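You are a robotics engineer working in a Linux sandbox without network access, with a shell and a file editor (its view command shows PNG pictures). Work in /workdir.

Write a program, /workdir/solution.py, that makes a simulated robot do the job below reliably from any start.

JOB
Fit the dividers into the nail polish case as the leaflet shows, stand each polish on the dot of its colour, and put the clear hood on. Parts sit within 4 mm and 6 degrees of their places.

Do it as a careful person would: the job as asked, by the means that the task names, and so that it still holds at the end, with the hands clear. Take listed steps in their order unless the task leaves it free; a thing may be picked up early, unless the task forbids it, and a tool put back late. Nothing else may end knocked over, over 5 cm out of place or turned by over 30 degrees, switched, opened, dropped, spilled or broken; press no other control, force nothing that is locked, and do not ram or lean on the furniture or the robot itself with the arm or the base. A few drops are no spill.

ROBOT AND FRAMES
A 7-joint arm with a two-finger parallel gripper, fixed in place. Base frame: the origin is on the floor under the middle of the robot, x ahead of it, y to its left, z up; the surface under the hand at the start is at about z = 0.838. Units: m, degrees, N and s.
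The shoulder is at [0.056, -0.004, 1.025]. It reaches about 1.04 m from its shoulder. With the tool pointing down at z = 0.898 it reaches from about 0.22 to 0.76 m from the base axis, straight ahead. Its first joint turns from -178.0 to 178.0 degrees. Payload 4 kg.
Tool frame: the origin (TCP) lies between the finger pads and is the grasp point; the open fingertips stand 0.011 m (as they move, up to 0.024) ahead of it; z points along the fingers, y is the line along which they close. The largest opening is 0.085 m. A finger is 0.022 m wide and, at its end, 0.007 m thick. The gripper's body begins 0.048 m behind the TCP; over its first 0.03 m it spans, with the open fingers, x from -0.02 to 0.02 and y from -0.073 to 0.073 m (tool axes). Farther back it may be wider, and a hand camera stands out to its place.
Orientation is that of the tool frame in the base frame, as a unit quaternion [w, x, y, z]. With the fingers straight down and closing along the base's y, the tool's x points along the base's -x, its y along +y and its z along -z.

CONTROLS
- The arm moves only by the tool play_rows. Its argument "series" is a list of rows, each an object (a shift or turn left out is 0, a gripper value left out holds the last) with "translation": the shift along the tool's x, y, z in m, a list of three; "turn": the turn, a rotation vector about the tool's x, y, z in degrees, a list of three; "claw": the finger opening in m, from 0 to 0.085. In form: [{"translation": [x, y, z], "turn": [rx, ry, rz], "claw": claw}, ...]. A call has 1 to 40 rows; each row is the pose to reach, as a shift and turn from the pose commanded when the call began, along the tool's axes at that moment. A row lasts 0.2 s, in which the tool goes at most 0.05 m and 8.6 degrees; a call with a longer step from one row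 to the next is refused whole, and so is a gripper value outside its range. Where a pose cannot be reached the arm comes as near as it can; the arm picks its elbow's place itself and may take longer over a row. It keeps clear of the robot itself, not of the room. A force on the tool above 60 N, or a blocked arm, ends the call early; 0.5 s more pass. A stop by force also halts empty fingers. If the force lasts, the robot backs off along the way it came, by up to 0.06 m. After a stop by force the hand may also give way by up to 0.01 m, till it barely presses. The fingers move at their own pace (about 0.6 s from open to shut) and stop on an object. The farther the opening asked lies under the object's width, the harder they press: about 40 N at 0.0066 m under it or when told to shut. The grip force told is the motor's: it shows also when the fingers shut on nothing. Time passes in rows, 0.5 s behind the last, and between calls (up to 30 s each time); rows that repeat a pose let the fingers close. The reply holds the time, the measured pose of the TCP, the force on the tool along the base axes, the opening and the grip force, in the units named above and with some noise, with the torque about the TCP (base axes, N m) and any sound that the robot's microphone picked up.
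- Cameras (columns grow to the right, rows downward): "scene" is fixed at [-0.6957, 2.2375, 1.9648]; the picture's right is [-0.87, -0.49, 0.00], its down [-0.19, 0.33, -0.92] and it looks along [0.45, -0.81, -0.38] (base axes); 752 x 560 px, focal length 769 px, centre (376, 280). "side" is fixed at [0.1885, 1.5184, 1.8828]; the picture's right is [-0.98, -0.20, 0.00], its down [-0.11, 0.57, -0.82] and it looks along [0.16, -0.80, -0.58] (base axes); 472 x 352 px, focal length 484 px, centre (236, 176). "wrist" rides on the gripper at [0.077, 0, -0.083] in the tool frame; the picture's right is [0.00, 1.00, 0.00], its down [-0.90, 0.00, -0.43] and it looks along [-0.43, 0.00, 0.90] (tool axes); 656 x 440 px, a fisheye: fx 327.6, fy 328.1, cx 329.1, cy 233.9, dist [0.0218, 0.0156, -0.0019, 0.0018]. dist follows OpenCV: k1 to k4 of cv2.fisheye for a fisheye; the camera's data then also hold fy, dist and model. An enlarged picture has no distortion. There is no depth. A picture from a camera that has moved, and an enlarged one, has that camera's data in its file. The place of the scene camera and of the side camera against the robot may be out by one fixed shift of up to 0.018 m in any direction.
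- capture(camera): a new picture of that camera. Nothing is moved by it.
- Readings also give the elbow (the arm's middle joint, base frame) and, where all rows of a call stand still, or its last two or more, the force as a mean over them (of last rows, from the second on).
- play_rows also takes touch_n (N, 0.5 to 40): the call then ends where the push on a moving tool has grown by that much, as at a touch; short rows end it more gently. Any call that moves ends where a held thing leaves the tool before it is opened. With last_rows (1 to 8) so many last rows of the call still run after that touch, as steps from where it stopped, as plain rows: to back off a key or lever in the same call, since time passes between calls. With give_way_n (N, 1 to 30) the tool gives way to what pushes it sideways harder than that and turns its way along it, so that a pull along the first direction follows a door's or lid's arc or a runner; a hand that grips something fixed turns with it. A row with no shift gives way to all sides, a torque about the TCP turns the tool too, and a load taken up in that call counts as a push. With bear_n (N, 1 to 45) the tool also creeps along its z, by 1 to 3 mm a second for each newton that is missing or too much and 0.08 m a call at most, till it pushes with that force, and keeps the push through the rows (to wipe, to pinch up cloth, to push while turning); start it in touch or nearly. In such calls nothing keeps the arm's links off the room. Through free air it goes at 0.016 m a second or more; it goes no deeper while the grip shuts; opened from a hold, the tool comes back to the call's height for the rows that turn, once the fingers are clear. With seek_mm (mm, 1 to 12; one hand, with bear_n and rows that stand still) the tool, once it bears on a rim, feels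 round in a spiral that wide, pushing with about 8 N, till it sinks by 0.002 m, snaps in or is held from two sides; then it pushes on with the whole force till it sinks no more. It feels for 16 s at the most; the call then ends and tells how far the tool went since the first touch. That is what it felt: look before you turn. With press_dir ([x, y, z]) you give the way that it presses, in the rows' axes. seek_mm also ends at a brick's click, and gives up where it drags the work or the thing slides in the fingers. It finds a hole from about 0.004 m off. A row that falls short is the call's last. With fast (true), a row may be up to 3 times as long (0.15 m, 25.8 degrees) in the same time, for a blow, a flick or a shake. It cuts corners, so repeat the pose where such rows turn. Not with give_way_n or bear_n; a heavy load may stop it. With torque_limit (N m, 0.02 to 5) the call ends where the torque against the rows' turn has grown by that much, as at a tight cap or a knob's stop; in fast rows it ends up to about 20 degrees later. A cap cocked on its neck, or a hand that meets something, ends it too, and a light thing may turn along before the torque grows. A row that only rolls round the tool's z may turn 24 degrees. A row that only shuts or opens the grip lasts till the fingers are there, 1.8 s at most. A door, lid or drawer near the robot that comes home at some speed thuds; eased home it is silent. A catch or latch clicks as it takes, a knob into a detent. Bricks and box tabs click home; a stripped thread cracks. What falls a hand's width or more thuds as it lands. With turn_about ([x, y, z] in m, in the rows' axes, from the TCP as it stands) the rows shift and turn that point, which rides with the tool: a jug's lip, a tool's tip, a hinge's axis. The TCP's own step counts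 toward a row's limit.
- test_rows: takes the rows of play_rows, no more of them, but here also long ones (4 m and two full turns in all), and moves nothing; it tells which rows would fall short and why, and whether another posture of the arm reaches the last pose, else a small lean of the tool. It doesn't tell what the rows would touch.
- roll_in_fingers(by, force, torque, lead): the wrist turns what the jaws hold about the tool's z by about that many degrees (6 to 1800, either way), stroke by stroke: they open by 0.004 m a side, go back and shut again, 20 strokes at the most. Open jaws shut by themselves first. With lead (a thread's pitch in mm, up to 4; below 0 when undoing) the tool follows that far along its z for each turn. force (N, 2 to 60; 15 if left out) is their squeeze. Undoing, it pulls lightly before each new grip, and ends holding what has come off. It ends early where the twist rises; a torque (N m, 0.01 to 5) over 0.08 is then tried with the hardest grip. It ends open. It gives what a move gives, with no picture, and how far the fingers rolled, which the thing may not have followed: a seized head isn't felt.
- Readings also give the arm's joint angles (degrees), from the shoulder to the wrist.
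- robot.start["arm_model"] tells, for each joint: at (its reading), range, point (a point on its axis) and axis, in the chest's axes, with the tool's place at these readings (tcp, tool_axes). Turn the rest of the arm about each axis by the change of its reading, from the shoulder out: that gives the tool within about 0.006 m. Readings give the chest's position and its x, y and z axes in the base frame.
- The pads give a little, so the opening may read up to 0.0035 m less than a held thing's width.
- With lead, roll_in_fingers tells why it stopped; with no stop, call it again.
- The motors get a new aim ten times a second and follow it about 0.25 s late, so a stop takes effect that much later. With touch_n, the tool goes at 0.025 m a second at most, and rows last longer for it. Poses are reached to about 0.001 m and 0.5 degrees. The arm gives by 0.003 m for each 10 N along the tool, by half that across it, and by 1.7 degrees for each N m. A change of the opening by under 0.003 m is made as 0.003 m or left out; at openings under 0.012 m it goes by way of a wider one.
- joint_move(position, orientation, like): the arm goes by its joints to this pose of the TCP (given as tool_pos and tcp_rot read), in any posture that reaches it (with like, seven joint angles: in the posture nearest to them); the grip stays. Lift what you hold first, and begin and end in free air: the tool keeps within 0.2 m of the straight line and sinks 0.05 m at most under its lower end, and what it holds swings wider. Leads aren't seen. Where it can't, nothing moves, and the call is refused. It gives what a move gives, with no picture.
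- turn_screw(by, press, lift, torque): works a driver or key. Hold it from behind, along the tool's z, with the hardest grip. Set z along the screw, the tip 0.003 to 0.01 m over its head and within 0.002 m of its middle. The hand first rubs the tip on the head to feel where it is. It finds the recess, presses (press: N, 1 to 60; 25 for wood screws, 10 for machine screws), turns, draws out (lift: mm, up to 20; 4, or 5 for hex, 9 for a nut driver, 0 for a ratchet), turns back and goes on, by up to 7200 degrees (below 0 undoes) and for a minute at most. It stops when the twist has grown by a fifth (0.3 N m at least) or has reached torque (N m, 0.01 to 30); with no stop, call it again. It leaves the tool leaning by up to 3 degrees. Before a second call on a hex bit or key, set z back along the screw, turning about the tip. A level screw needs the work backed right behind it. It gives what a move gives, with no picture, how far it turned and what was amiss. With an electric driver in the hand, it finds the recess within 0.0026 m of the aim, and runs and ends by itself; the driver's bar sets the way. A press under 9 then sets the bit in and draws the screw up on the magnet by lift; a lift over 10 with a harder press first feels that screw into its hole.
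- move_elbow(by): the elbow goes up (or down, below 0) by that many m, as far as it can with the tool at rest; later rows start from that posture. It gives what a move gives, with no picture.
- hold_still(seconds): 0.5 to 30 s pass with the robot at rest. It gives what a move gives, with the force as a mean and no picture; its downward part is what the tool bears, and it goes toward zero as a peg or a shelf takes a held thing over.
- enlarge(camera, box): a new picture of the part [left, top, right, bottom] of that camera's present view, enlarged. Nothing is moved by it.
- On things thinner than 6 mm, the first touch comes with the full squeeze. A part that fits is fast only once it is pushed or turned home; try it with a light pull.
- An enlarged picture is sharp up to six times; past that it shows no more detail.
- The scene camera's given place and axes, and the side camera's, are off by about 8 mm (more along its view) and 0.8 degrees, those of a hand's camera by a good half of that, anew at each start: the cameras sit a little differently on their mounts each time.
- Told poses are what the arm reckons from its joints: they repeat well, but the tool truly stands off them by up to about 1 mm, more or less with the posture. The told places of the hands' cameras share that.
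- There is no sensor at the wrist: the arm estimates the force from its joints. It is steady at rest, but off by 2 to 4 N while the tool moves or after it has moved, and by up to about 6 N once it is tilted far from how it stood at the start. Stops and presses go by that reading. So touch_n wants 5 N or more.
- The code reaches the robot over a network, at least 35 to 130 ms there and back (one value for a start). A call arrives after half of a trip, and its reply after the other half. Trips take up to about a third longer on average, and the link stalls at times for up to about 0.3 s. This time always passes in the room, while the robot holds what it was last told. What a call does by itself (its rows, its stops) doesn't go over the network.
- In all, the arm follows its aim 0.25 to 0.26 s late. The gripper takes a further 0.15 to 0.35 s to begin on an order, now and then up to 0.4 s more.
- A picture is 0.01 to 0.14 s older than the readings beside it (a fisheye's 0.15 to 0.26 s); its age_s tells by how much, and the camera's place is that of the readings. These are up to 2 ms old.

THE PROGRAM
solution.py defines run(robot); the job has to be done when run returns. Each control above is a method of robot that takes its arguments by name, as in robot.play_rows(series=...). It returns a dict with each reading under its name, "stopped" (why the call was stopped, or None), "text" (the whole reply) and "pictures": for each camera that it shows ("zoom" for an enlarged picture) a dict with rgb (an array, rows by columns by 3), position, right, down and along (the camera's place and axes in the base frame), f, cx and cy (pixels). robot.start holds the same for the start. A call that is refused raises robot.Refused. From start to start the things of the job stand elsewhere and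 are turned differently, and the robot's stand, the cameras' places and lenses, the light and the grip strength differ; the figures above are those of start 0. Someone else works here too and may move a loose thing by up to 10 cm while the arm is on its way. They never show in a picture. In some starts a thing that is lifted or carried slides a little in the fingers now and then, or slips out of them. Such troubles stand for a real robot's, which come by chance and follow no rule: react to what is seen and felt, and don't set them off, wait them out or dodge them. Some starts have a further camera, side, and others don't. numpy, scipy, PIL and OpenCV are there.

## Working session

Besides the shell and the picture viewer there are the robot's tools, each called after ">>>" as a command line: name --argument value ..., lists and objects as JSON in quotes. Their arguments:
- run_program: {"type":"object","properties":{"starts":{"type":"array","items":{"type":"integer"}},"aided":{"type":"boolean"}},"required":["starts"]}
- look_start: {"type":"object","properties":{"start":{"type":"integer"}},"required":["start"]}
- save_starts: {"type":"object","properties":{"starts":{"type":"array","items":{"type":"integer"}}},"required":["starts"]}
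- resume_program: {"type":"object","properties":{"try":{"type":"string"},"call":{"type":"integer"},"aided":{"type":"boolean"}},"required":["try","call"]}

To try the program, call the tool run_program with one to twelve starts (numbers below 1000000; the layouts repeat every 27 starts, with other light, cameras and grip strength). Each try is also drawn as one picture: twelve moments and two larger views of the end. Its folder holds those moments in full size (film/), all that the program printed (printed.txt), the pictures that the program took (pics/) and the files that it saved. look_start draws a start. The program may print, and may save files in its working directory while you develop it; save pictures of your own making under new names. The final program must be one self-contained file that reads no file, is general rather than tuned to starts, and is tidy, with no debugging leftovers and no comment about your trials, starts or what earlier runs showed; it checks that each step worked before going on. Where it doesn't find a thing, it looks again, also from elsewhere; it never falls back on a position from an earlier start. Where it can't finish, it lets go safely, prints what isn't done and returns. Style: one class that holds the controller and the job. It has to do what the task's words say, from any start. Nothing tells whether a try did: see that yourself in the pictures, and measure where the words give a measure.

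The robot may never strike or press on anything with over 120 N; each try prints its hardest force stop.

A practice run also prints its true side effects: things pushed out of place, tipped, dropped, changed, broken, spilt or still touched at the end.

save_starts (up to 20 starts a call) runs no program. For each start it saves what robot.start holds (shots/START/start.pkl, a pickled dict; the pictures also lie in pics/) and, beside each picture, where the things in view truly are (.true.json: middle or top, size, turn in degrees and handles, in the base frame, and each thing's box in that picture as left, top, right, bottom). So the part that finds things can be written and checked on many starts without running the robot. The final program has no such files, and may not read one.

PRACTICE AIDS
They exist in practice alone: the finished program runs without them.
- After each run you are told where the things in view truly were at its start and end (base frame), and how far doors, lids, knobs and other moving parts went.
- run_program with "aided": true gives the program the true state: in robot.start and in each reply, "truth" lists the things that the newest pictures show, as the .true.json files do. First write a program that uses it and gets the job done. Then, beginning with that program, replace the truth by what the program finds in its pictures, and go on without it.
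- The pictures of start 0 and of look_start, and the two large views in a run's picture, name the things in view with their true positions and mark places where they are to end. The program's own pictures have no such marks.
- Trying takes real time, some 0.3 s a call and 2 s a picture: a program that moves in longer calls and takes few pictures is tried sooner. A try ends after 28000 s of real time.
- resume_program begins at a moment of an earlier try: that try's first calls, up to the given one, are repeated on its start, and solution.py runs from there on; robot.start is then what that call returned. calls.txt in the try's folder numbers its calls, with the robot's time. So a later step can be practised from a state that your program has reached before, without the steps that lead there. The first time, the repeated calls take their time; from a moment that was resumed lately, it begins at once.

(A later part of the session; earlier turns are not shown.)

View /workdir/v/w0.png

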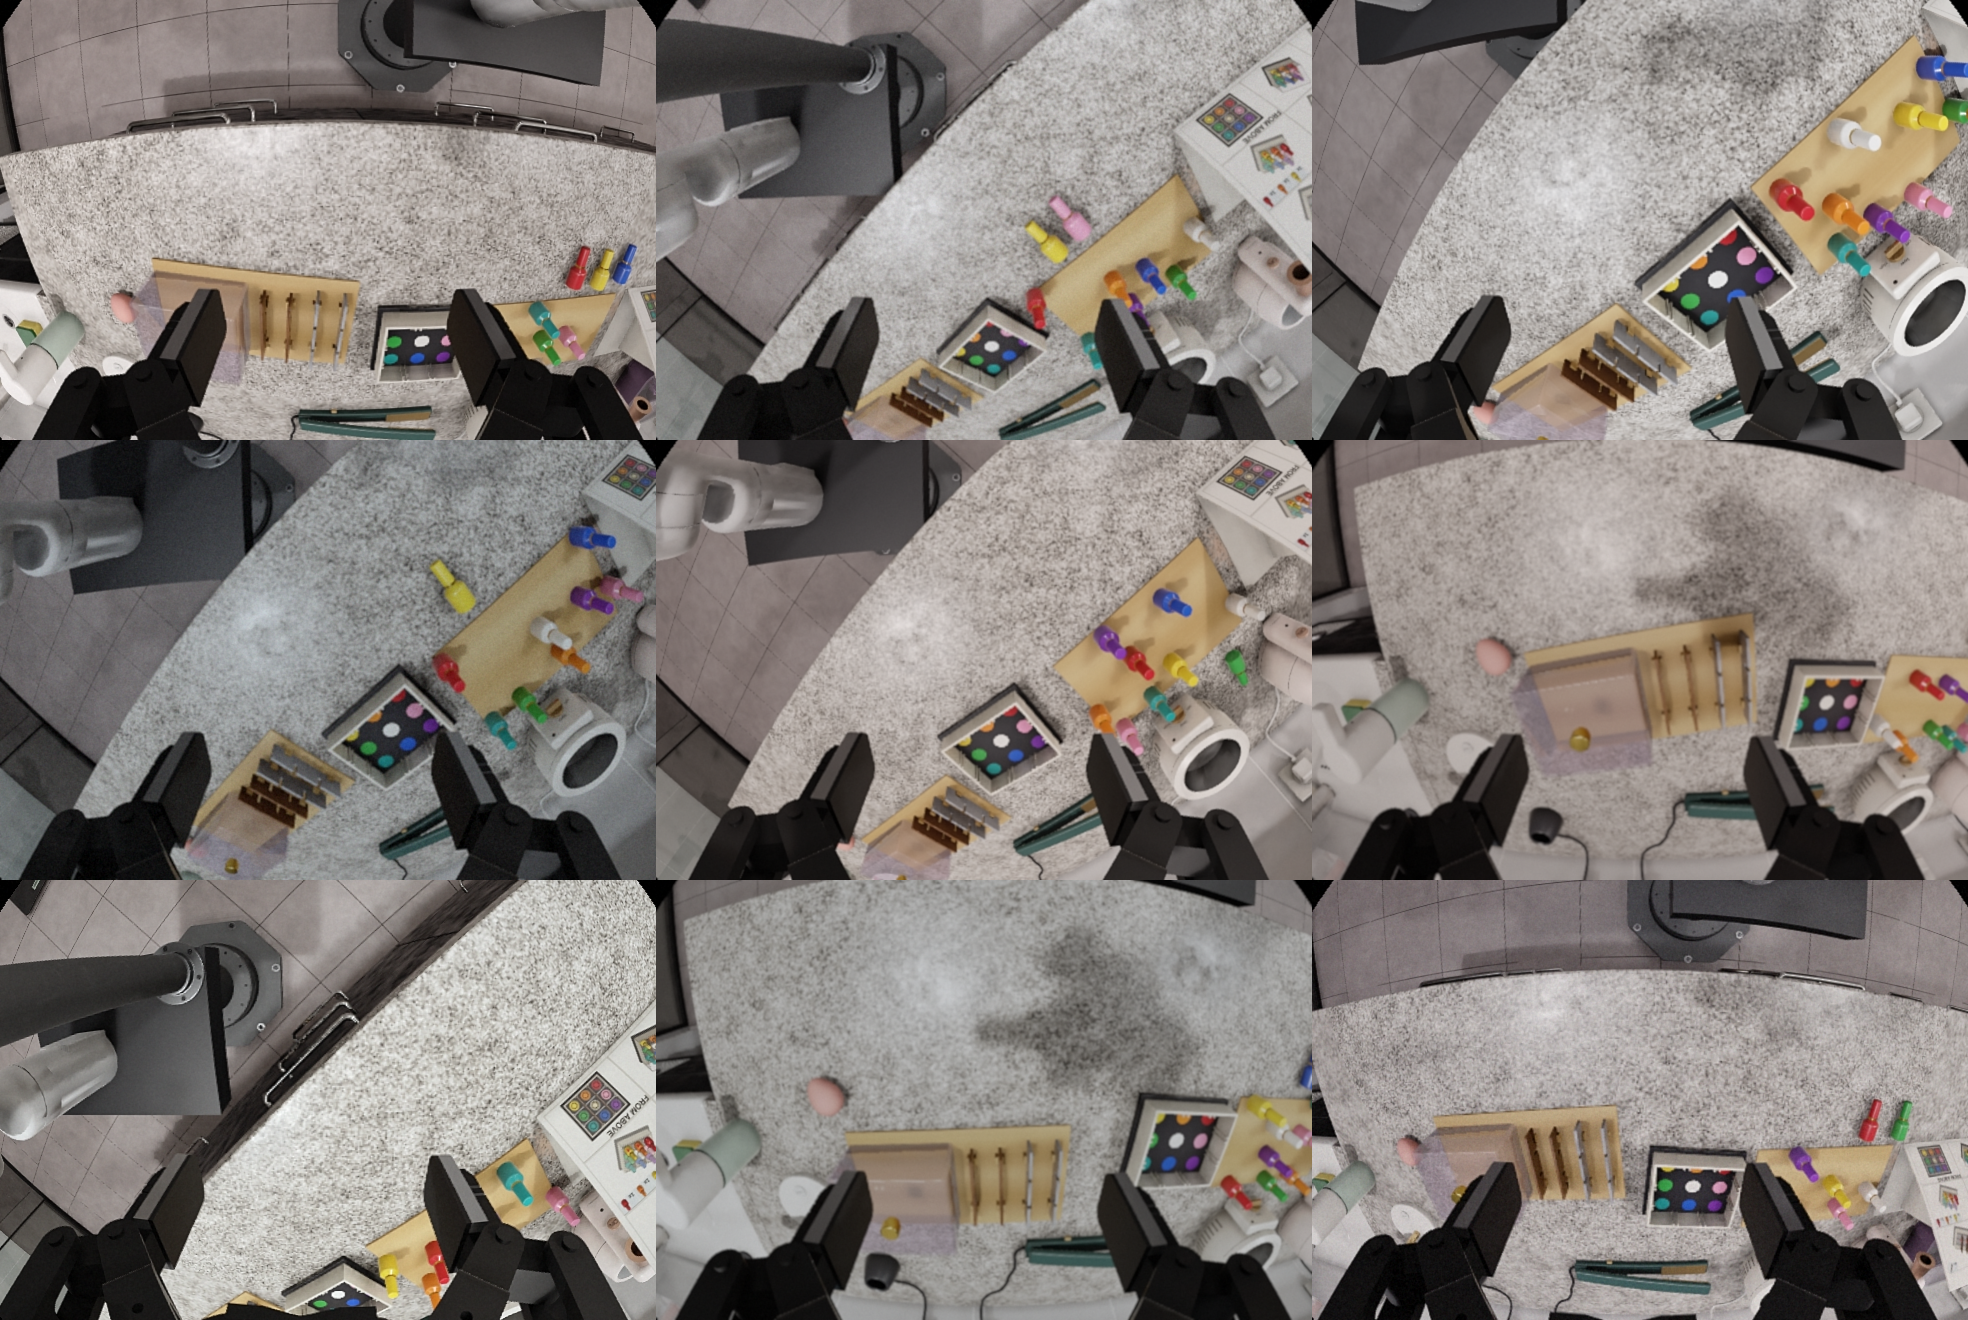

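View /workdir/v/s0.png

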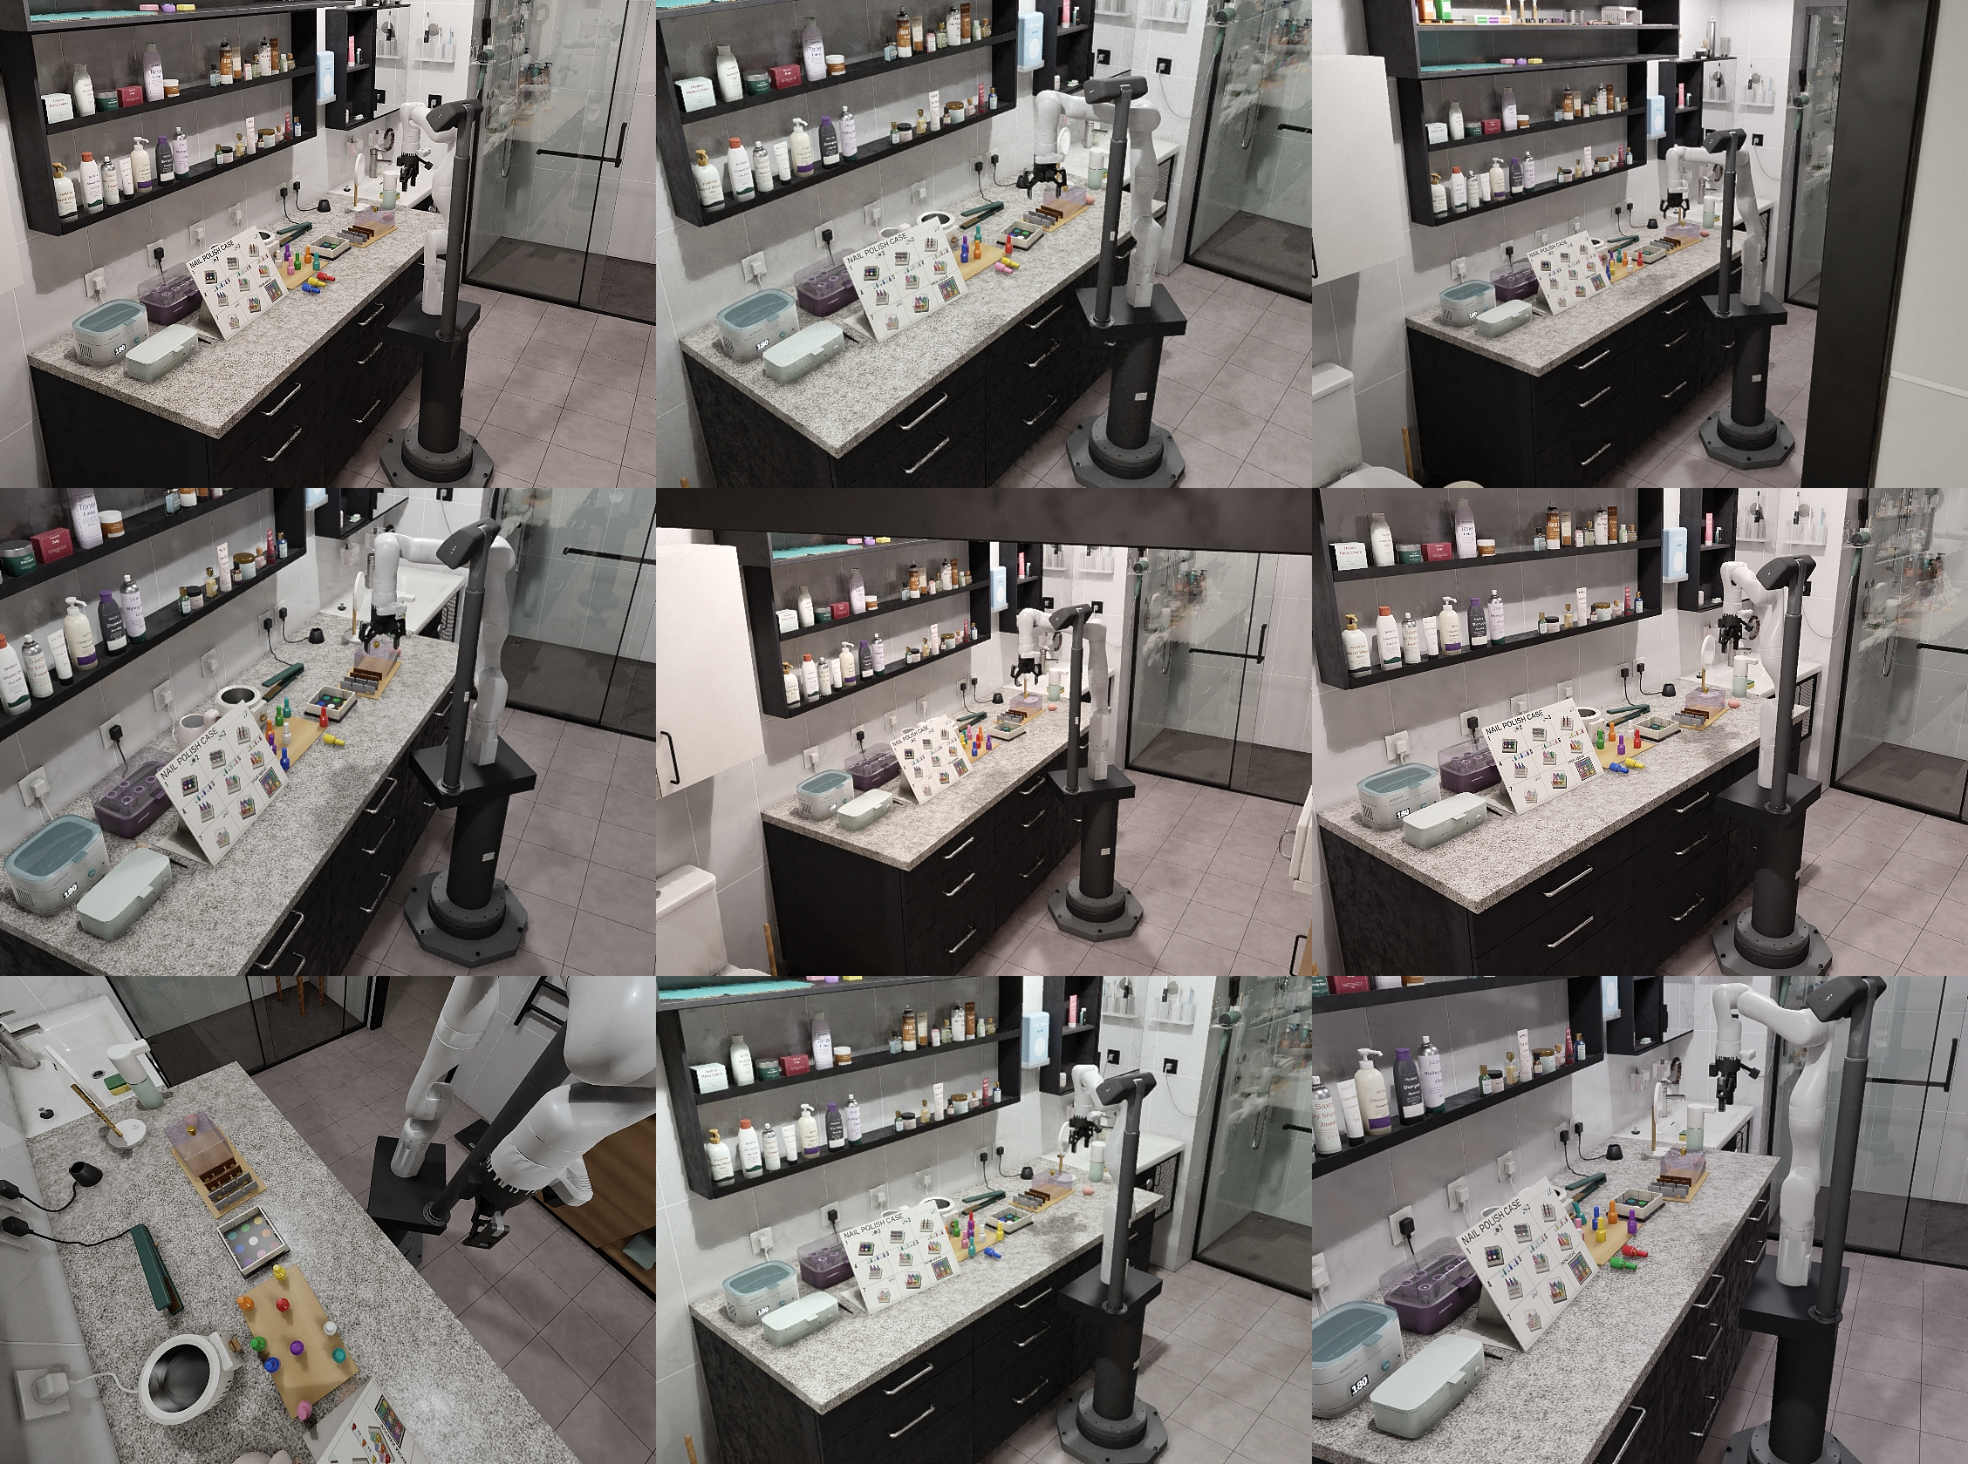

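```bash
cd /workdir; cat > tr.py <<'E'
import json,glob
def truth(i):
    out=[]
    for f in sorted(glob.glob(f'/workdir/shots/{i}/pics/*.true.json')):
        for t in json.load(open(f))['things']:
            if not any(t['name']==o['name'] and t.get('centre')==o.get('centre') for o in out): out.append(t)
    return out
E
python3 -c "
import pickle,json,numpy as np
from tr import truth
for i in range(27):
    s=pickle.load(open(f'shots/{i}/start.pkl','rb'))
    T=truth(i)
    odd=[t for t in T if 'size' not in t]
    T=[t for t in T if 'size' in t]
    g=lambda n:[t for t in T if t['name']==n]
    f=lambda t:'%.3f,%.3f,%d'%(t['centre'][0],t['centre'][1],t['yaw'])
    P=[t for t in T if t['name'].endswith('polish')]
    print(i,'tcp',s['tool_pos'],'case',f(g('nail polish case')[0]),'hood',[f(t) for t in g('clear hood')],'pb',[f(t) for t in g('polish board')],len(P),'lying',[(t['name'][:3],f(t)) for t in P if t['tilt']>45], 'rmax %.2f'%max(np.hypot(t['centre'][0]-.06,t['centre'][1]) for t in P), odd, set(t['name'] for t in T)-set(t['name'] for t in truth(2)))
"
```

```text
0 tcp [0.2875, -0.2427, 1.1414] case 0.583,-0.100,-91 hood ['0.528,-0.446,-96'] pb [] 9 lying [('blu', '0.448,0.278,87'), ('yel', '0.456,0.219,90'), ('red', '0.450,0.158,-86')] rmax 0.63 [] {'divider board'}
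1 tcp [0.0645, 0.3703, 1.1804] case 0.402,0.385,-36 hood ['0.669,0.148,-45'] pb [] 9 lying [('yel', '0.191,0.457,133'), ('pin', '0.155,0.486,134')] rmax 0.71 [] set()
2 tcp [0.3346, 0.3153, 1.1003] case 0.477,0.418,-45 hood ['0.732,0.168,-50'] pb ['0.318,0.608,-45'] 9 lying [] rmax 0.75 [] set()
3 tcp [0.1633, 0.339, 1.1583] case 0.367,0.434,-43 hood ['0.602,0.173,-40'] pb ['0.212,0.644,-45'] 9 lying [('yel', '0.153,0.494,137')] rmax 0.76 [] set()
4 tcp [0.2114, 0.3112, 1.186] case 0.453,0.339,-51 hood ['0.761,0.142,-44'] pb ['0.283,0.573,-45'] 9 lying [('gre', '0.324,0.749,139')] rmax 0.79 [] set()
5 tcp [0.3949, -0.2369, 1.1589] case 0.550,0.050,-90 hood ['0.544,-0.306,-79'] pb [] 9 lying [('blu', '0.422,0.440,90'), ('yel', '0.405,0.374,-89')] rmax 0.72 [] {'divider board'}
6 tcp [0.0181, 0.3762, 1.103] case 0.467,0.401,-45 hood ['0.706,0.135,-42'] pb [] 9 lying [] rmax 0.77 [] set()
7 tcp [0.3974, -0.2311, 1.1405] case 0.541,0.050,-92 hood ['0.615,-0.345,-87'] pb [] 9 lying [('blu', '0.407,0.308,-95')] rmax 0.66 [{'name': 'make-up sponge', 'centre': [0.474, -0.437, 0.857], 'corners': [[0.498, -0.429, 0.856], [0.475, -0.414, 0.855], [0.451, -0.454, 0.856], [0.467, -0.461, 0.855]], 'top_z': 0.879, 'box': [489, 241, 503, 252]}] set()
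8 tcp [0.3278, -0.1852, 1.187] case 0.584,-0.093,-95 hood ['0.542,-0.441,-86'] pb [] 9 lying [('red', '0.462,0.214,86'), ('gre', '0.464,0.293,-91')] rmax 0.65 [] {'divider board'}
9 tcp [0.4117, -0.2676, 1.0993] case 0.498,0.010,-91 hood ['0.476,-0.335,-91'] pb [] 9 lying [('yel', '0.407,0.314,-88')] rmax 0.65 [] {'divider board'}
10 tcp [0.3742, 0.0411, 1.1495] case 0.459,0.389,-45 hood ['0.677,0.094,-58'] pb [] 9 lying [] rmax 0.74 [] {'divider board'}
11 tcp [0.138, 0.35, 1.1022] case 0.389,0.460,-45 hood ['0.643,0.193,-39'] pb ['0.212,0.643,-45'] 9 lying [('blu', '0.003,0.647,132')] rmax 0.73 [] set()
12 tcp [0.4543, -0.0715, 1.1237] case 0.524,-0.012,-91 hood ['0.626,-0.395,-86'] pb [] 9 lying [('ora', '0.398,0.209,-91')] rmax 0.65 [{'name': 'straightener jaw', 'centre': [0.75, -0.071, 0.886], 'moves': 'turns', 'axis': [1.0, 0.0, 0.0], 'pivot': [0.75, -0.2, 0.861], 'now': 8.0, 'shut_open': [0.0, 8.0], 'box': [331, 224, 380, 250]}] set()
13 tcp [0.4398, -0.1354, 1.1363] case 0.492,-0.012,6 hood ['0.530,-0.352,-95'] pb [] 9 lying [] rmax 0.64 [] {'divider board'}
14 tcp [0.365, 0.0903, 1.1502] case 0.460,0.341,-41 hood ['0.702,0.109,-46'] pb [] 9 lying [] rmax 0.73 [] {'divider board'}
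15 tcp [0.2336, 0.2947, 1.1706] case 0.550,0.000,-90 hood ['0.536,-0.364,-89'] pb [] 9 lying [('blu', '0.404,0.303,-91'), ('yel', '0.402,0.153,90')] rmax 0.67 [] set()
16 tcp [0.4319, 0.2045, 1.0967] case 0.389,0.460,-45 hood ['0.693,0.210,-48'] pb [] 8 lying [('pur', '0.161,0.486,-46')] rmax 0.71 [{'name': 'make-up sponge', 'centre': [0.68, 0.061, 0.857], 'corners': [[0.691, 0.084, 0.856], [0.664, 0.078, 0.855], [0.675, 0.034, 0.856], [0.692, 0.04, 0.855]], 'top_z': 0.879, 'box': [486, 221, 500, 231]}] {'divider board'}
17 tcp [0.2408, 0.289, 1.1758] case 0.441,0.360,-51 hood ['0.695,0.132,-42'] pb ['0.262,0.551,-53'] 9 lying [('gre', '0.331,0.694,129')] rmax 0.75 [] set()
18 tcp [0.361, 0.1062, 1.1449] case 0.542,-0.185,-98 hood ['0.643,-0.551,-92'] pb ['0.605,0.105,-90'] 9 lying [('blu', '0.466,0.215,-86'), ('tea', '0.454,0.096,91')] rmax 0.63 [] set()
19 tcp [0.23, 0.2978, 1.1231] case 0.442,0.384,-49 hood ['0.694,0.136,-47'] pb ['0.280,0.571,-44'] 9 lying [('whi', '0.153,0.492,138'), ('ora', '0.271,0.378,-49')] rmax 0.69 [] set()
20 tcp [0.1919, 0.3225, 1.1294] case 0.443,0.382,-41 hood ['0.718,0.129,-41'] pb ['0.268,0.572,-43'] 9 lying [] rmax 0.68 [] set()
21 tcp [-0.0458, 0.3739, 1.1846] case 0.401,0.385,-36 hood ['0.677,0.156,-42'] pb [] 9 lying [('tea', '0.248,0.411,130')] rmax 0.69 [] set()
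22 tcp [0.282, -0.3513, 1.1173] case 0.550,-0.150,-90 hood ['0.545,-0.499,-87'] pb [] 9 lying [] rmax 0.59 [] {'divider board'}
23 tcp [0.4772, 0.071, 1.0915] case 0.516,0.360,-41 hood ['0.774,0.098,-46'] pb [] 8 lying [] rmax 0.72 [{'name': 'make-up sponge', 'centre': [0.821, -0.009, 0.857], 'corners': [[0.832, 0.014, 0.856], [0.805, 0.008, 0.855], [0.816, -0.037, 0.856], [0.833, -0.031, 0.855]], 'top_z': 0.879, 'box': [480, 241, 494, 252]}] {'divider board'}
24 tcp [0.3695, 0.0719, 1.1877] case 0.406,0.406,-43 hood ['0.655,0.147,-48'] pb [] 9 lying [('blu', '0.174,0.811,44'), ('yel', '0.129,0.527,134')] rmax 0.82 [] {'divider board'}
25 tcp [0.3746, 0.0355, 1.1352] case 0.539,-0.045,-95 hood ['0.503,-0.403,-85'] pb ['0.550,0.218,-93'] 9 lying [('pin', '0.402,0.266,-96')] rmax 0.62 [] set()
26 tcp [0.4363, 0.0006, 1.1548] case 0.600,-0.150,-90 hood ['0.572,-0.499,-95'] pb ['0.605,0.105,-90'] 9 lying [] rmax 0.65 [] set()
```

>>> look_start --start 6

```text
t: 0.0
tool_pos: [0.0181, 0.3762, 1.103]
tcp_rot: [0.0, 0.0, 1.0, 0.0]
contact_force: [0.0, 0.0, 0.0]
torque: [0.0, 0.0, 0.0]
grip_width: 0.0853
grip_force: 0.0
joint angles: [94.9, 9.0, -1.5, 86.2, 0.2, 84.9, 83.6]
elbow: [0.0601, 0.066, 1.4399]
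chest position: [-0.0, -0.0, 1.0247]
chest axes: [[1.0, 0.0, 0.0], [0.0, 1.0, 0.0], [0.0, 0.0, 1.0]]
pictures: runs/003_start6/pics/000_scene.png, runs/003_start6/pics/000_wrist.png
```

View /workdir/runs/003_start6/pics/000_scene.png

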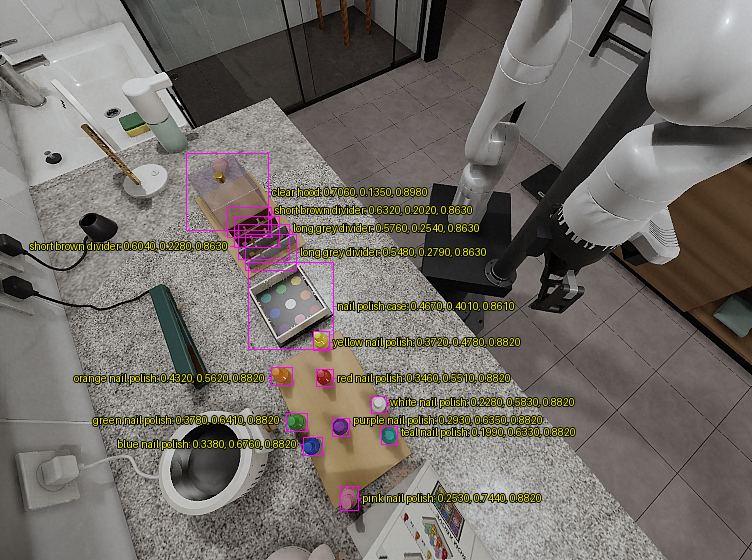

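```bash
cd /workdir; ls -R runs | head; cat runs/003_start6/pics/000_scene.json; for i in $(seq 0 26); do python3 -c "
import json,os
d=json.load(open('shots/$i/pics/000_scene.json')); w=json.load(open('shots/$i/pics/000_wrist.json'))
print($i,d['position'],d['f'], '|', w['f'],w['fy'],w['cx'],w['cy'],w['dist'], w['along'], w['right'])"; done
```

```text
runs:
003_start6

runs/003_start6:
pics

runs/003_start6/pics:
000_scene.json
000_scene.png
000_wrist.json
{"position": [0.2221, 0.6381, 1.5382], "right": [-0.9855, -0.1699, 0.0], "down": [-0.1538, 0.8918, -0.4254], "along": [0.0723, -0.4192, -0.905], "f": 313.7, "cx": 376.0, "cy": 280.0, "age_s": 0.026}0 [-0.6957, 2.2375, 1.9648] 769.3 | 327.6 328.1 329.1 233.9 [0.0218, 0.0156, -0.0019, 0.0018] [0.4306, -0.0004, -0.9026] [0.0013, 1.0, 0.0001]
1 [-1.9594, 0.7965, 2.095] 769.3 | 327.6 328.1 329.1 233.9 [0.0218, 0.0156, -0.0019, 0.0018] [0.4304, 0.0011, -0.9026] [0.0004, 1.0, 0.0014]
2 [-2.7777, 1.0824, 2.0262] 769.3 | 327.6 328.1 329.1 233.9 [0.0218, 0.0156, -0.0019, 0.0018] [0.4302, 0.0003, -0.9027] [0.0005, 1.0, 0.0005]
3 [-1.5664, 1.0676, 2.1001] 769.3 | 327.6 328.1 329.1 233.9 [0.0218, 0.0156, -0.0019, 0.0018] [0.4308, -0.0012, -0.9025] [-0.0004, 1.0, -0.0015]
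4 [-2.6461, 1.1937, 2.111] 769.3 | 327.6 328.1 329.1 233.9 [0.0218, 0.0156, -0.0019, 0.0018] [0.4304, 0.0012, -0.9026] [-0.001, 1.0, 0.0009]
5 [-0.9379, 2.091, 1.7935] 769.3 | 327.6 328.1 329.1 233.9 [0.0218, 0.0156, -0.0019, 0.0018] [0.4316, -0.0022, -0.9021] [0.0004, 1.0, -0.0023]
6 [0.2221, 0.6381, 1.5382] 313.7 | 327.6 328.1 329.1 233.9 [0.0218, 0.0156, -0.0019, 0.0018] [0.4293, 0.0017, -0.9032] [0.0001, 1.0, 0.0018]
7 [-1.0717, 2.0235, 2.0775] 769.3 | 327.6 328.1 329.1 233.9 [0.0218, 0.0156, -0.0019, 0.0018] [0.4306, -0.001, -0.9025] [0.0013, 1.0, -0.0005]
8 [-0.1672, 1.7489, 1.6798] 769.3 | 327.6 328.1 329.1 233.9 [0.0218, 0.0156, -0.0019, 0.0018] [0.4293, -0.0006, -0.9032] [-0.0007, 1.0, -0.001]
9 [-0.6512, 1.8742, 2.119] 769.3 | 327.6 328.1 329.1 233.9 [0.0218, 0.0156, -0.0019, 0.0018] [0.4312, -0.0005, -0.9023] [0.0011, 1.0, -0.0001]
10 [0.2354, 0.4999, 1.5395] 252.0 | 327.6 328.1 329.1 233.9 [0.0218, 0.0156, -0.0019, 0.0018] [0.4307, -0.0014, -0.9024] [-0.0009, 1.0, -0.002]
11 [0.0598, 0.5012, 1.3773] 315.9 | 327.6 328.1 329.1 233.9 [0.0218, 0.0156, -0.0019, 0.0018] [0.4291, 0.0005, -0.9032] [0.001, 1.0, 0.001]
12 [-0.4772, 1.857, 2.0717] 769.3 | 327.6 328.1 329.1 233.9 [0.0218, 0.0156, -0.0019, 0.0018] [0.4308, -0.0002, -0.9024] [-0.0019, 1.0, -0.0012]
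13 [-0.5712, 1.847, 2.1926] 769.3 | 327.6 328.1 329.1 233.9 [0.0218, 0.0156, -0.0019, 0.0018] [0.4296, 0.0003, -0.9031] [-0.0002, 1.0, 0.0002]
14 [-1.6231, 0.9376, 2.1078] 769.3 | 327.6 328.1 329.1 233.9 [0.0218, 0.0156, -0.0019, 0.0018] [0.4307, 0.0007, -0.9025] [-0.0013, 1.0, 0.0001]
15 [0.2161, 0.4912, 1.5372] 301.7 | 327.6 328.1 329.1 233.9 [0.0218, 0.0156, -0.0019, 0.0018] [0.4296, -0.0011, -0.9031] [0.0014, 1.0, -0.0005]
16 [-2.0393, 0.7791, 2.1525] 769.3 | 327.6 328.1 329.1 233.9 [0.0218, 0.0156, -0.0019, 0.0018] [0.43, -0.0018, -0.9029] [0.0016, 1.0, -0.0012]
17 [0.4001, 0.4984, 1.5356] 301.9 | 327.6 328.1 329.1 233.9 [0.0218, 0.0156, -0.0019, 0.0018] [0.43, 0.0004, -0.9028] [0.0007, 1.0, 0.0009]
18 [-0.6668, 1.7195, 2.168] 769.3 | 327.6 328.1 329.1 233.9 [0.0218, 0.0156, -0.0019, 0.0018] [0.4306, -0.0011, -0.9026] [0.0009, 1.0, -0.0008]
19 [-1.7522, 0.8469, 2.1829] 769.3 | 327.6 328.1 329.1 233.9 [0.0218, 0.0156, -0.0019, 0.0018] [0.4304, -0.0009, -0.9027] [0.0002, 1.0, -0.0008]
20 [-1.7616, 0.956, 1.8313] 769.3 | 327.6 328.1 329.1 233.9 [0.0218, 0.0156, -0.0019, 0.0018] [0.4339, -0.003, -0.901] [-0.0011, 1.0, -0.0038]
21 [-1.6865, 0.9508, 2.1842] 769.3 | 327.6 328.1 329.1 233.9 [0.0218, 0.0156, -0.0019, 0.0018] [0.4284, -0.0005, -0.9036] [0.0015, 1.0, 0.0001]
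22 [-0.4032, 1.6749, 2.1701] 769.3 | 327.6 328.1 329.1 233.9 [0.0218, 0.0156, -0.0019, 0.0018] [0.4309, 0.001, -0.9024] [-0.0023, 1.0, 0.0]
23 [-1.9024, 0.8532, 1.7507] 769.3 | 327.6 328.1 329.1 233.9 [0.0218, 0.0156, -0.0019, 0.0018] [0.4299, 0.0015, -0.9028] [-0.0018, 1.0, 0.0007]
24 [-2.0454, 0.7335, 2.0932] 769.3 | 327.6 328.1 329.1 233.9 [0.0218, 0.0156, -0.0019, 0.0018] [0.4306, 0.0006, -0.9026] [0.0013, 1.0, 0.0013]
25 [-0.7906, 1.9257, 1.9872] 769.3 | 327.6 328.1 329.1 233.9 [0.0218, 0.0156, -0.0019, 0.0018] [0.4297, 0.0008, -0.9031] [0.0019, 1.0, 0.0017]
26 [0.4107, -0.4903, 1.3794] 253.7 | 327.6 328.1 329.1 233.9 [0.0218, 0.0156, -0.0019, 0.0018] [0.4321, -0.0015, -0.9019] [0.0025, 1.0, -0.0005]
```

```bash
cd /workdir; cat > base.py <<'E'
import numpy as np, cv2, pickle
from scipy.spatial.transform import Rotation as Rot
def quat_R(q): return Rot.from_quat([q[1],q[2],q[3],q[0]]).as_matrix()
def down(yaw, tilt=0.0):
    "tool down; tool x along azimuth yaw (deg); tilt>0 leans fingers toward tool x"
    a=np.radians(yaw)
    x=np.array([np.cos(a),np.sin(a),0]); z=np.array([0,0,-1.]); y=np.cross(z,x)
    return np.column_stack([x,y,z])@Rot.from_euler('y',tilt,degrees=True).as_matrix()
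class B:
    def __init__(s,robot):
        s.r=robot; s.take(robot.start); s.n=0; s.log=[]
    def take(s,rep):
        s.last=rep
        if 'tool_pos' in rep:
            s.p=np.array(rep['tool_pos'],float); s.R=quat_R(rep['tcp_rot'])
        return rep
    def rows(s,way,step=0.04,ang=8,claw=None):
        out=[];p0,R0=s.p,s.R
        for p,R in way:
            p=np.array(p,float)
            rv=Rot.from_matrix(R0.T@R).as_rotvec()
            n=max(1,int(np.ceil(max(np.linalg.norm(p-p0)/step,np.degrees(np.linalg.norm(rv))/ang))))
            for k in range(1,n+1):
                Rk=R0@Rot.from_rotvec(rv*k/n).as_matrix(); pk=p0+(p-p0)*k/n
                out.append((pk,Rk))
            p0,R0=p,R
        return out
    def go(s,p,R=None,claw=None,step=0.04,ang=8,hold=0,**kw):
        R=s.R if R is None else R
        pts=s.rows([(p,R)],step,ang); pts+= [pts[-1]]*hold
        while pts:
            part,pts=pts[:40],pts[40:]
            ser=[]
            for pk,Rk in part:
                row={'translation':(s.R.T@(pk-s.p)).tolist(),'turn':np.degrees(Rot.from_matrix(s.R.T@Rk).as_rotvec()).tolist()}
                if claw is not None: row['claw']=claw
                ser.append(row)
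            rep=s.take(s.r.play_rows(series=ser,**kw))
            if rep['stopped']: print('STOP',rep['stopped']); break
        print('go',np.round(p,4),'err mm',np.round((s.p-p)*1e3,1),'deg',np.round(np.degrees(Rot.from_matrix(s.R@R.T).as_rotvec()),2),'F',rep['contact_force'],'w',rep['grip_width'],rep['grip_force'],'q',rep['joint angles'],'t',rep['t'],list(rep.get('pictures',{})))
        return rep
    def snap(s,name,cam='wrist',box=None):
        rep=s.r.capture(camera=cam) if box is None else s.r.enlarge(camera=cam,box=box)
        pic=list(rep['pictures'].values())[0]
        cv2.imwrite(name+'.png',pic['rgb'][:,:,::-1])
        pickle.dump({'pic':pic,'p':s.p,'R':s.R,'truth':rep.get('truth'),'w':s.last.get('grip_width')},open(name+'.pkl','wb'))
        return rep
E
cat > body.py <<'E'
def run(robot):
    b=B(robot)
    print(robot.start.keys()); print(robot.start['truth'])
    r=b.snap('leaf','scene',[130,190,330,390]); print(r['text']); print({k:v for k,v in r['pictures']['zoom'].items() if k!='rgb'})
    T={}
    for t in robot.start['truth']: T.setdefault(t['name'],[]).append(t)
    c=np.array(T['nail polish case'][0]['centre'])
    r=b.go([c[0]-0.0,c[1],1.05],down(180),hold=2); print(r['text'])
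    b.snap('case1')
    b.snap('case1z','wrist',[228,120,428,300])
    b.go([c[0]-0.0,c[1],0.95],down(180),hold=2)
    b.snap('case2')
    b.snap('case2z','wrist',[228,120,428,300])
    c=np.array(T['long grey divider'][1]['centre'])
    b.go([c[0]-0.0,c[1],1.0],down(180),hold=2)
    b.snap('div1')
    b.go([c[0]-0.0,c[1]+0.05,1.0],down(90),hold=2)
    b.snap('div2')
    b.snap('div2z','wrist',[228,120,428,300])
    b.go([c[0]-0.0,c[1]-0.15,1.05],down(90),hold=2)
    b.snap('hood1')
    b.go([0.5,0.15,1.1],down(180),hold=2)
    b.snap('pol1')
    b.go([0.42,0.35,1.2],down(200),hold=2)
    b.snap('leaf1')
E
cat base.py body.py > solution.py
```

```text
(no output)
```

>>> run_program --starts '[8]' --aided true

```text
start 8: the program ran to its end; ended at 15 s after 18 calls; force stops 0; side effects: none; picture: runs/004_start8/film.png
truly, at the start (base frame, m): nail polish case middle [0.584, -0.093, 0.861], turned -95.0 degrees; long grey divider middle [0.528, -0.227, 0.863], turned 4.0 degrees; short brown divider middle [0.533, -0.303, 0.863], turned 4.0 degrees; long grey divider middle [0.531, -0.265, 0.863], turned 4.0 degrees; short brown divider middle [0.536, -0.341, 0.863], turned 4.0 degrees; blue nail polish middle [0.634, 0.097, 0.882], turned -160.0 degrees; yellow nail polish middle [0.589, 0.166, 0.882], turned -91.0 degrees; pink nail polish middle [0.644, 0.196, 0.882], turned -62.0 degrees; teal nail polish middle [0.703, 0.079, 0.88], turned 174.0 degrees; red nail polish middle [0.462, 0.214, 0.852], turned 86.0 degrees; white nail polish middle [0.611, 0.259, 0.882], turned -45.0 degrees; purple nail polish middle [0.527, 0.08, 0.882], turned 11.0 degrees; orange nail polish middle [0.61, 0.035, 0.882], turned -90.0 degrees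; green nail polish middle [0.464, 0.293, 0.852], turned -91.0 degrees; clear hood middle [0.542, -0.441, 0.898], turned -86.0 degrees; divider board middle [0.537, -0.363, 0.848], turned -86.0 degrees
truly, at the end (base frame, m): nail polish case middle [0.584, -0.093, 0.861], turned -95.0 degrees; long grey divider middle [0.528, -0.227, 0.863], turned 4.0 degrees; short brown divider middle [0.533, -0.303, 0.863], turned 4.0 degrees; long grey divider middle [0.531, -0.265, 0.863], turned 4.0 degrees; short brown divider middle [0.536, -0.341, 0.863], turned 4.0 degrees; blue nail polish middle [0.634, 0.097, 0.882], turned -160.0 degrees; yellow nail polish middle [0.589, 0.166, 0.882], turned -91.0 degrees; pink nail polish middle [0.644, 0.196, 0.882], turned -62.0 degrees; teal nail polish middle [0.703, 0.079, 0.88], turned 174.0 degrees; red nail polish middle [0.462, 0.214, 0.852], turned 86.0 degrees; white nail polish middle [0.611, 0.259, 0.882], turned -45.0 degrees; purple nail polish middle [0.527, 0.08, 0.882], turned 11.0 degrees; orange nail polish middle [0.61, 0.035, 0.882], turned -90.0 degrees; green nail polish middle [0.464, 0.293, 0.852], turned -91.0 degrees; clear hood middle [0.542, -0.441, 0.898], turned -86.0 degrees; steamer nozzle middle [0.696, 0.35, 1.003], turned to -0.0 degrees (shut 0.0, open 30.0)
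truly, parts that move: straightener jaw turns from 0 (shut) to 8 (open) degrees: 8 at the start, 8 to 8 on the way, 8 at the end; steamer nozzle turns from 0 (shut) to 30 (open) degrees: -0 at the start, -0 to -0 on the way, -0 at the end
'foot_top_z': [0.846, 0.918]}, {'name': 'orange nail polish', 'centre': [0.61, 0.035, 0.882], 'size': [0.03, 0.03, 0.072], 'yaw': -90.0, 'tilt': 0, 'foot_top_z': [0.846, 0.918]}, {'name': 'green nail polish', 'centre': [0.464, 0.293, 0.852], 'size': [0.03, 0.03, 0.072], 'yaw': -91.0, 'tilt': 91, 'foot_top_z': [0.832, 0.873]}, {'name': 'clear hood', 'centre': [0.542, -0.441, 0.898], 'size': [0.151, 0.133, 0.104], 'yaw': -86.0, 'tilt': 0, 'foot_top_z': [0.846, 0.95]}, {'name': 'divider board', 'centre': [0.537, -0.363, 0.848], 'size': [0.31, 0.17, 0.02], 'yaw': -86.0, 'tilt': 0, 'foot_top_z': [0.838, 0.858]}]
2.80 times; it has an f, cx and cy of its own
{'position': array([-0.1672,  1.7489,  1.6798]), 'right': array([-0.9285, -0.3714,  0.    ]), 'down': array([-0.1455,  0.3637, -0.9201]), 'along': array([ 0.3417, -0.8542, -0.3918]), 'f': 2154.0, 'cx': 784.8, 'cy': 252.0, 'age_s': 0.098}
go [ 0.584 -0.093  1.05 ] err mm [ 0.4  0.2 -0.2] deg [0.   0.11 0.11] F [1.2, 0.3, -0.8] w 0.0852 0.1 q [3.9, 32.4, 26.9, 63.8, -14.0, 86.9, -159.8] t 2.7 []
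t: 2.7
tool_pos: [0.5844, -0.0928, 1.0498]
tcp_rot: [-0.001, -0.001, 1.0, 0.0]
contact_force: [1.2, 0.3, -0.8]
mean force: [1.72, 0.84, -0.89]
torque: [0.01, 0.08, 0.08]
grip_width: 0.0852
grip_force: 0.1
joint angles: [3.9, 32.4, 26.9, 63.8, -14.0, 86.9, -159.8]
elbow: [0.2881, 0.009, 1.3779]
joints allow a turn about the tool's z of: [20.0, -360.0]
chest position: [-0.0001, -0.0001, 1.0248]
chest axes: [[1.0, 0.0, 0.0], [0.0, 1.0, 0.0], [0.0, 0.0, 1.0]]
go [ 0.584 -0.093  0.95 ] err mm [-0.3 -0.3  0.3] deg [0.   0.11 0.11] F [0.2, -0.9, -1.2] w 0.0852 0.1 q [4.7, 35.8, 26.3, 76.9, -15.8, 71.0, -157.5] t 4.4 []
go [ 0.531 -0.265  1.   ] err mm [-1.   0.1 -0.4] deg [-0.   -0.11 -0.23] F [0.4, 0.5, 0.0] w 0.0852 0.0 q [-14.2, 34.8, 28.6, 69.6, -16.3, 79.3, -138.7] t 6.5 []
go [ 0.531 -0.215  1.   ] err mm [ -1.3 -10.8  -1. ] deg [-0.24 -0.24 19.95] F [-0.4, 1.4, -0.7] w 0.0852 0.1 q [8.8, 69.4, 114.5, 75.3, -74.3, 117.5, -175.2] t 9.5 []
go [ 0.531 -0.415  1.05 ] err mm [ -3.  179.4 -48.4] deg [-0.08 -0.08 19.38] F [0.7, -0.1, 0.2] w 0.0852 0.0 q [7.4, 68.8, 113.9, 74.1, -74.2, 117.4, -175.5] t 10.4 []
go [0.5  0.15 1.1 ] err mm [ 0.4  0.4 -1.8] deg [-0.34 -0.46 -0.34] F [0.6, -1.9, 0.2] w 0.0852 0.1 q [61.0, 46.6, 100.4, 72.9, -49.1, 108.6, -157.1] t 13.5 []
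go [0.42 0.35 1.2 ] err mm [ 12.4 -35.2 -17.2] deg [ 0.17 -0.32 -3.2 ] F [0.9, -0.9, -1.8] w 0.0852 0.1 q [71.0, 38.7, 85.0, 49.4, -44.9, 117.4, -175.5] t 15.3 []
```

```bash
cd /workdir; ls -R runs/004_start8 | head -70; cat runs/004_start8/calls.txt | cut -c1-200; head -c 700 runs/004_start8/printed.txt
```

```text
runs/004_start8:
calls.txt
case1.pkl
case1.png
case1z.pkl
case1z.png
case2.pkl
case2.png
case2z.pkl
case2z.png
div1.pkl
div1.png
div2.pkl
div2.png
div2z.pkl
div2z.png
film
film.png
hood1.pkl
hood1.png
leaf.pkl
leaf.png
leaf1.pkl
leaf1.png
pics
pol1.pkl
pol1.png
printed.txt
solution.py

runs/004_start8/film:
00_0s.png
01_0s.png
02_7s.png
03_7s.png
04_7s.png
05_7s.png
06_13s.png
07_13s.png
08_13s.png
09_13s.png
10_15s.png
11_15s.png

runs/004_start8/pics:
000_scene.json
000_scene.png
000_side.json
000_side.png
000_wrist.json
000_wrist.png
001_zoom.json
001_zoom.png
003_wrist.json
003_wrist.png
004_zoom.json
004_zoom.png
006_wrist.json
006_wrist.png
007_zoom.json
007_zoom.png
010_wrist.json
010_wrist.png
012_wrist.json
012_wrist.png
013_zoom.json
013_zoom.png
015_wrist.json
015_wrist.png
018_wrist.json
1 0.1 s enlarge
2 2.7 s play_rows
3 2.7 s capture
4 2.8 s enlarge
5 4.4 s play_rows
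6 4.5 s capture
7 4.5 s enlarge
8 6.5 s play_rows
9 6.6 s capture
10 9.5 s play_rows
11 9.6 s capture
12 9.7 s enlarge
13 10.4 s play_rows
14 10.5 s capture
15 13.5 s play_rows
16 13.5 s capture
17 15.3 s play_rows
18 15.4 s capture
dict_keys(['stopped', 'text', 't', 'tool_pos', 'tcp_rot', 'contact_force', 'torque', 'grip_width', 'grip_force', 'joint angles', 'elbow', 'chest position', 'chest axes', 'truth', 'pictures', 'arm_model'])
[{'name': 'nail polish case', 'centre': [0.584, -0.093, 0.861], 'size': [0.156, 0.138, 0.046], 'yaw': -95.0, 'tilt': 0, 'foot_top_z': [0.838, 0.884]}, {'name': 'long grey divider', 'centre': [0.528, -0.227, 0.863], 'size': [0.133, 0.004, 0.034], 'yaw': 4.0, 'tilt': 0, 'foot_top_z': [0.846, 0.88]}, {'name': 'short brown divider', 'centre': [0.533, -0.303, 0.863], 'size': [0.115, 0.004, 0.034], 'yaw': 4.0, 'tilt': 0, 'foot_top_z': [0.846, 0.88]}, {'name': 'long grey divider', 'centre': [0.531
```

View /workdir/runs/004_start8/leaf.png

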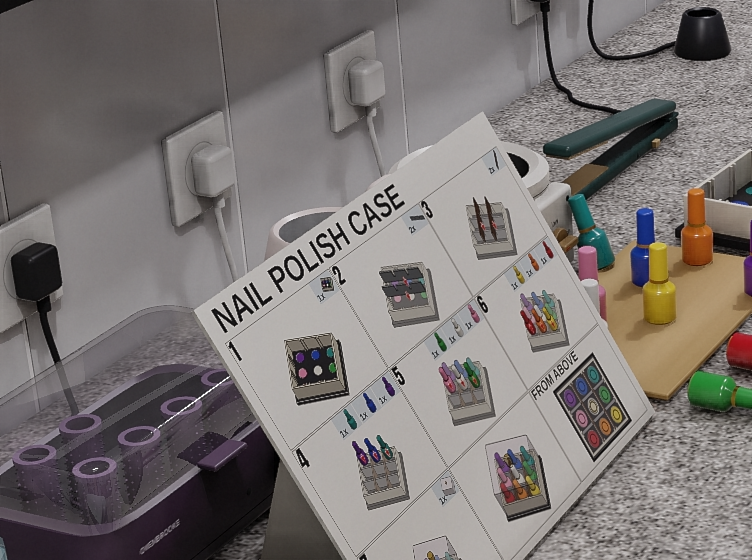

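```bash
cd /workdir; cat > mos.py <<'E'
import sys,cv2,numpy as np
def mosaic(files,out,cols=2,w=656,label=True):
    ims=[]
    for f in files:
        im=cv2.imread(f) if isinstance(f,str) else f
        im=cv2.resize(im,(w,int(im.shape[0]*w/im.shape[1])),interpolation=cv2.INTER_CUBIC)
        if label and isinstance(f,str): cv2.putText(im,f.split('/')[-1][:-4],(5,18),0,0.55,(0,255,255),2)
        ims.append(im)
    h=max(i.shape[0] for i in ims)
    ims=[np.pad(i,((0,h-i.shape[0]),(0,0),(0,0))) for i in ims]
    while len(ims)%cols: ims.append(ims[0]*0)
    cv2.imwrite(out,np.vstack([np.hstack(ims[r:r+cols]) for r in range(0,len(ims),cols)]))
if __name__=='__main__':
    mosaic(sys.argv[3:],'/workdir/v/m.png',int(sys.argv[1]),int(sys.argv[2]))
E
cd runs/004_start8; python3 ../../mos.py 3 656 case1.png case1z.png case2.png case2z.png div1.png div2.png div2z.png pol1.png leaf1.png; python3 -c "
import pickle
for n in ['case1','case1z','case2z']:
    p=pickle.load(open(n+'.pkl','rb'))['pic']; print({k:(v if k!='rgb' else v.shape) for k,v in p.items()})"
```

```text
{'position': array([ 0.507 , -0.0926,  1.1329]), 'right': array([-0.0012,  1.    , -0.0016]), 'down': array([0.9032, 0.0017, 0.4293]), 'along': array([ 0.4293, -0.001 , -0.9032]), 'f': 327.6, 'cx': 329.1, 'cy': 233.9, 'fy': 328.1, 'dist': array([ 0.0218,  0.0156, -0.0019,  0.0018]), 'model': 'fisheye', 'age_s': 0.21, 'rgb': (440, 656, 3)}
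{'position': array([ 0.507 , -0.0925,  1.1328]), 'right': array([-0.0012,  1.    , -0.0016]), 'down': array([0.9032, 0.0018, 0.4292]), 'along': array([ 0.4292, -0.001 , -0.9032]), 'f': 1003.6, 'cx': 331.7, 'cy': 409.0, 'age_s': 0.223, 'rgb': (656, 656, 3)}
{'position': array([ 0.5066, -0.0932,  1.0336]), 'right': array([-0.001 ,  1.    , -0.0018]), 'down': array([0.9031, 0.0017, 0.4294]), 'along': array([ 0.4294, -0.0012, -0.9031]), 'f': 1003.6, 'cx': 331.7, 'cy': 409.0, 'age_s': 0.216, 'rgb': (656, 656, 3)}
```

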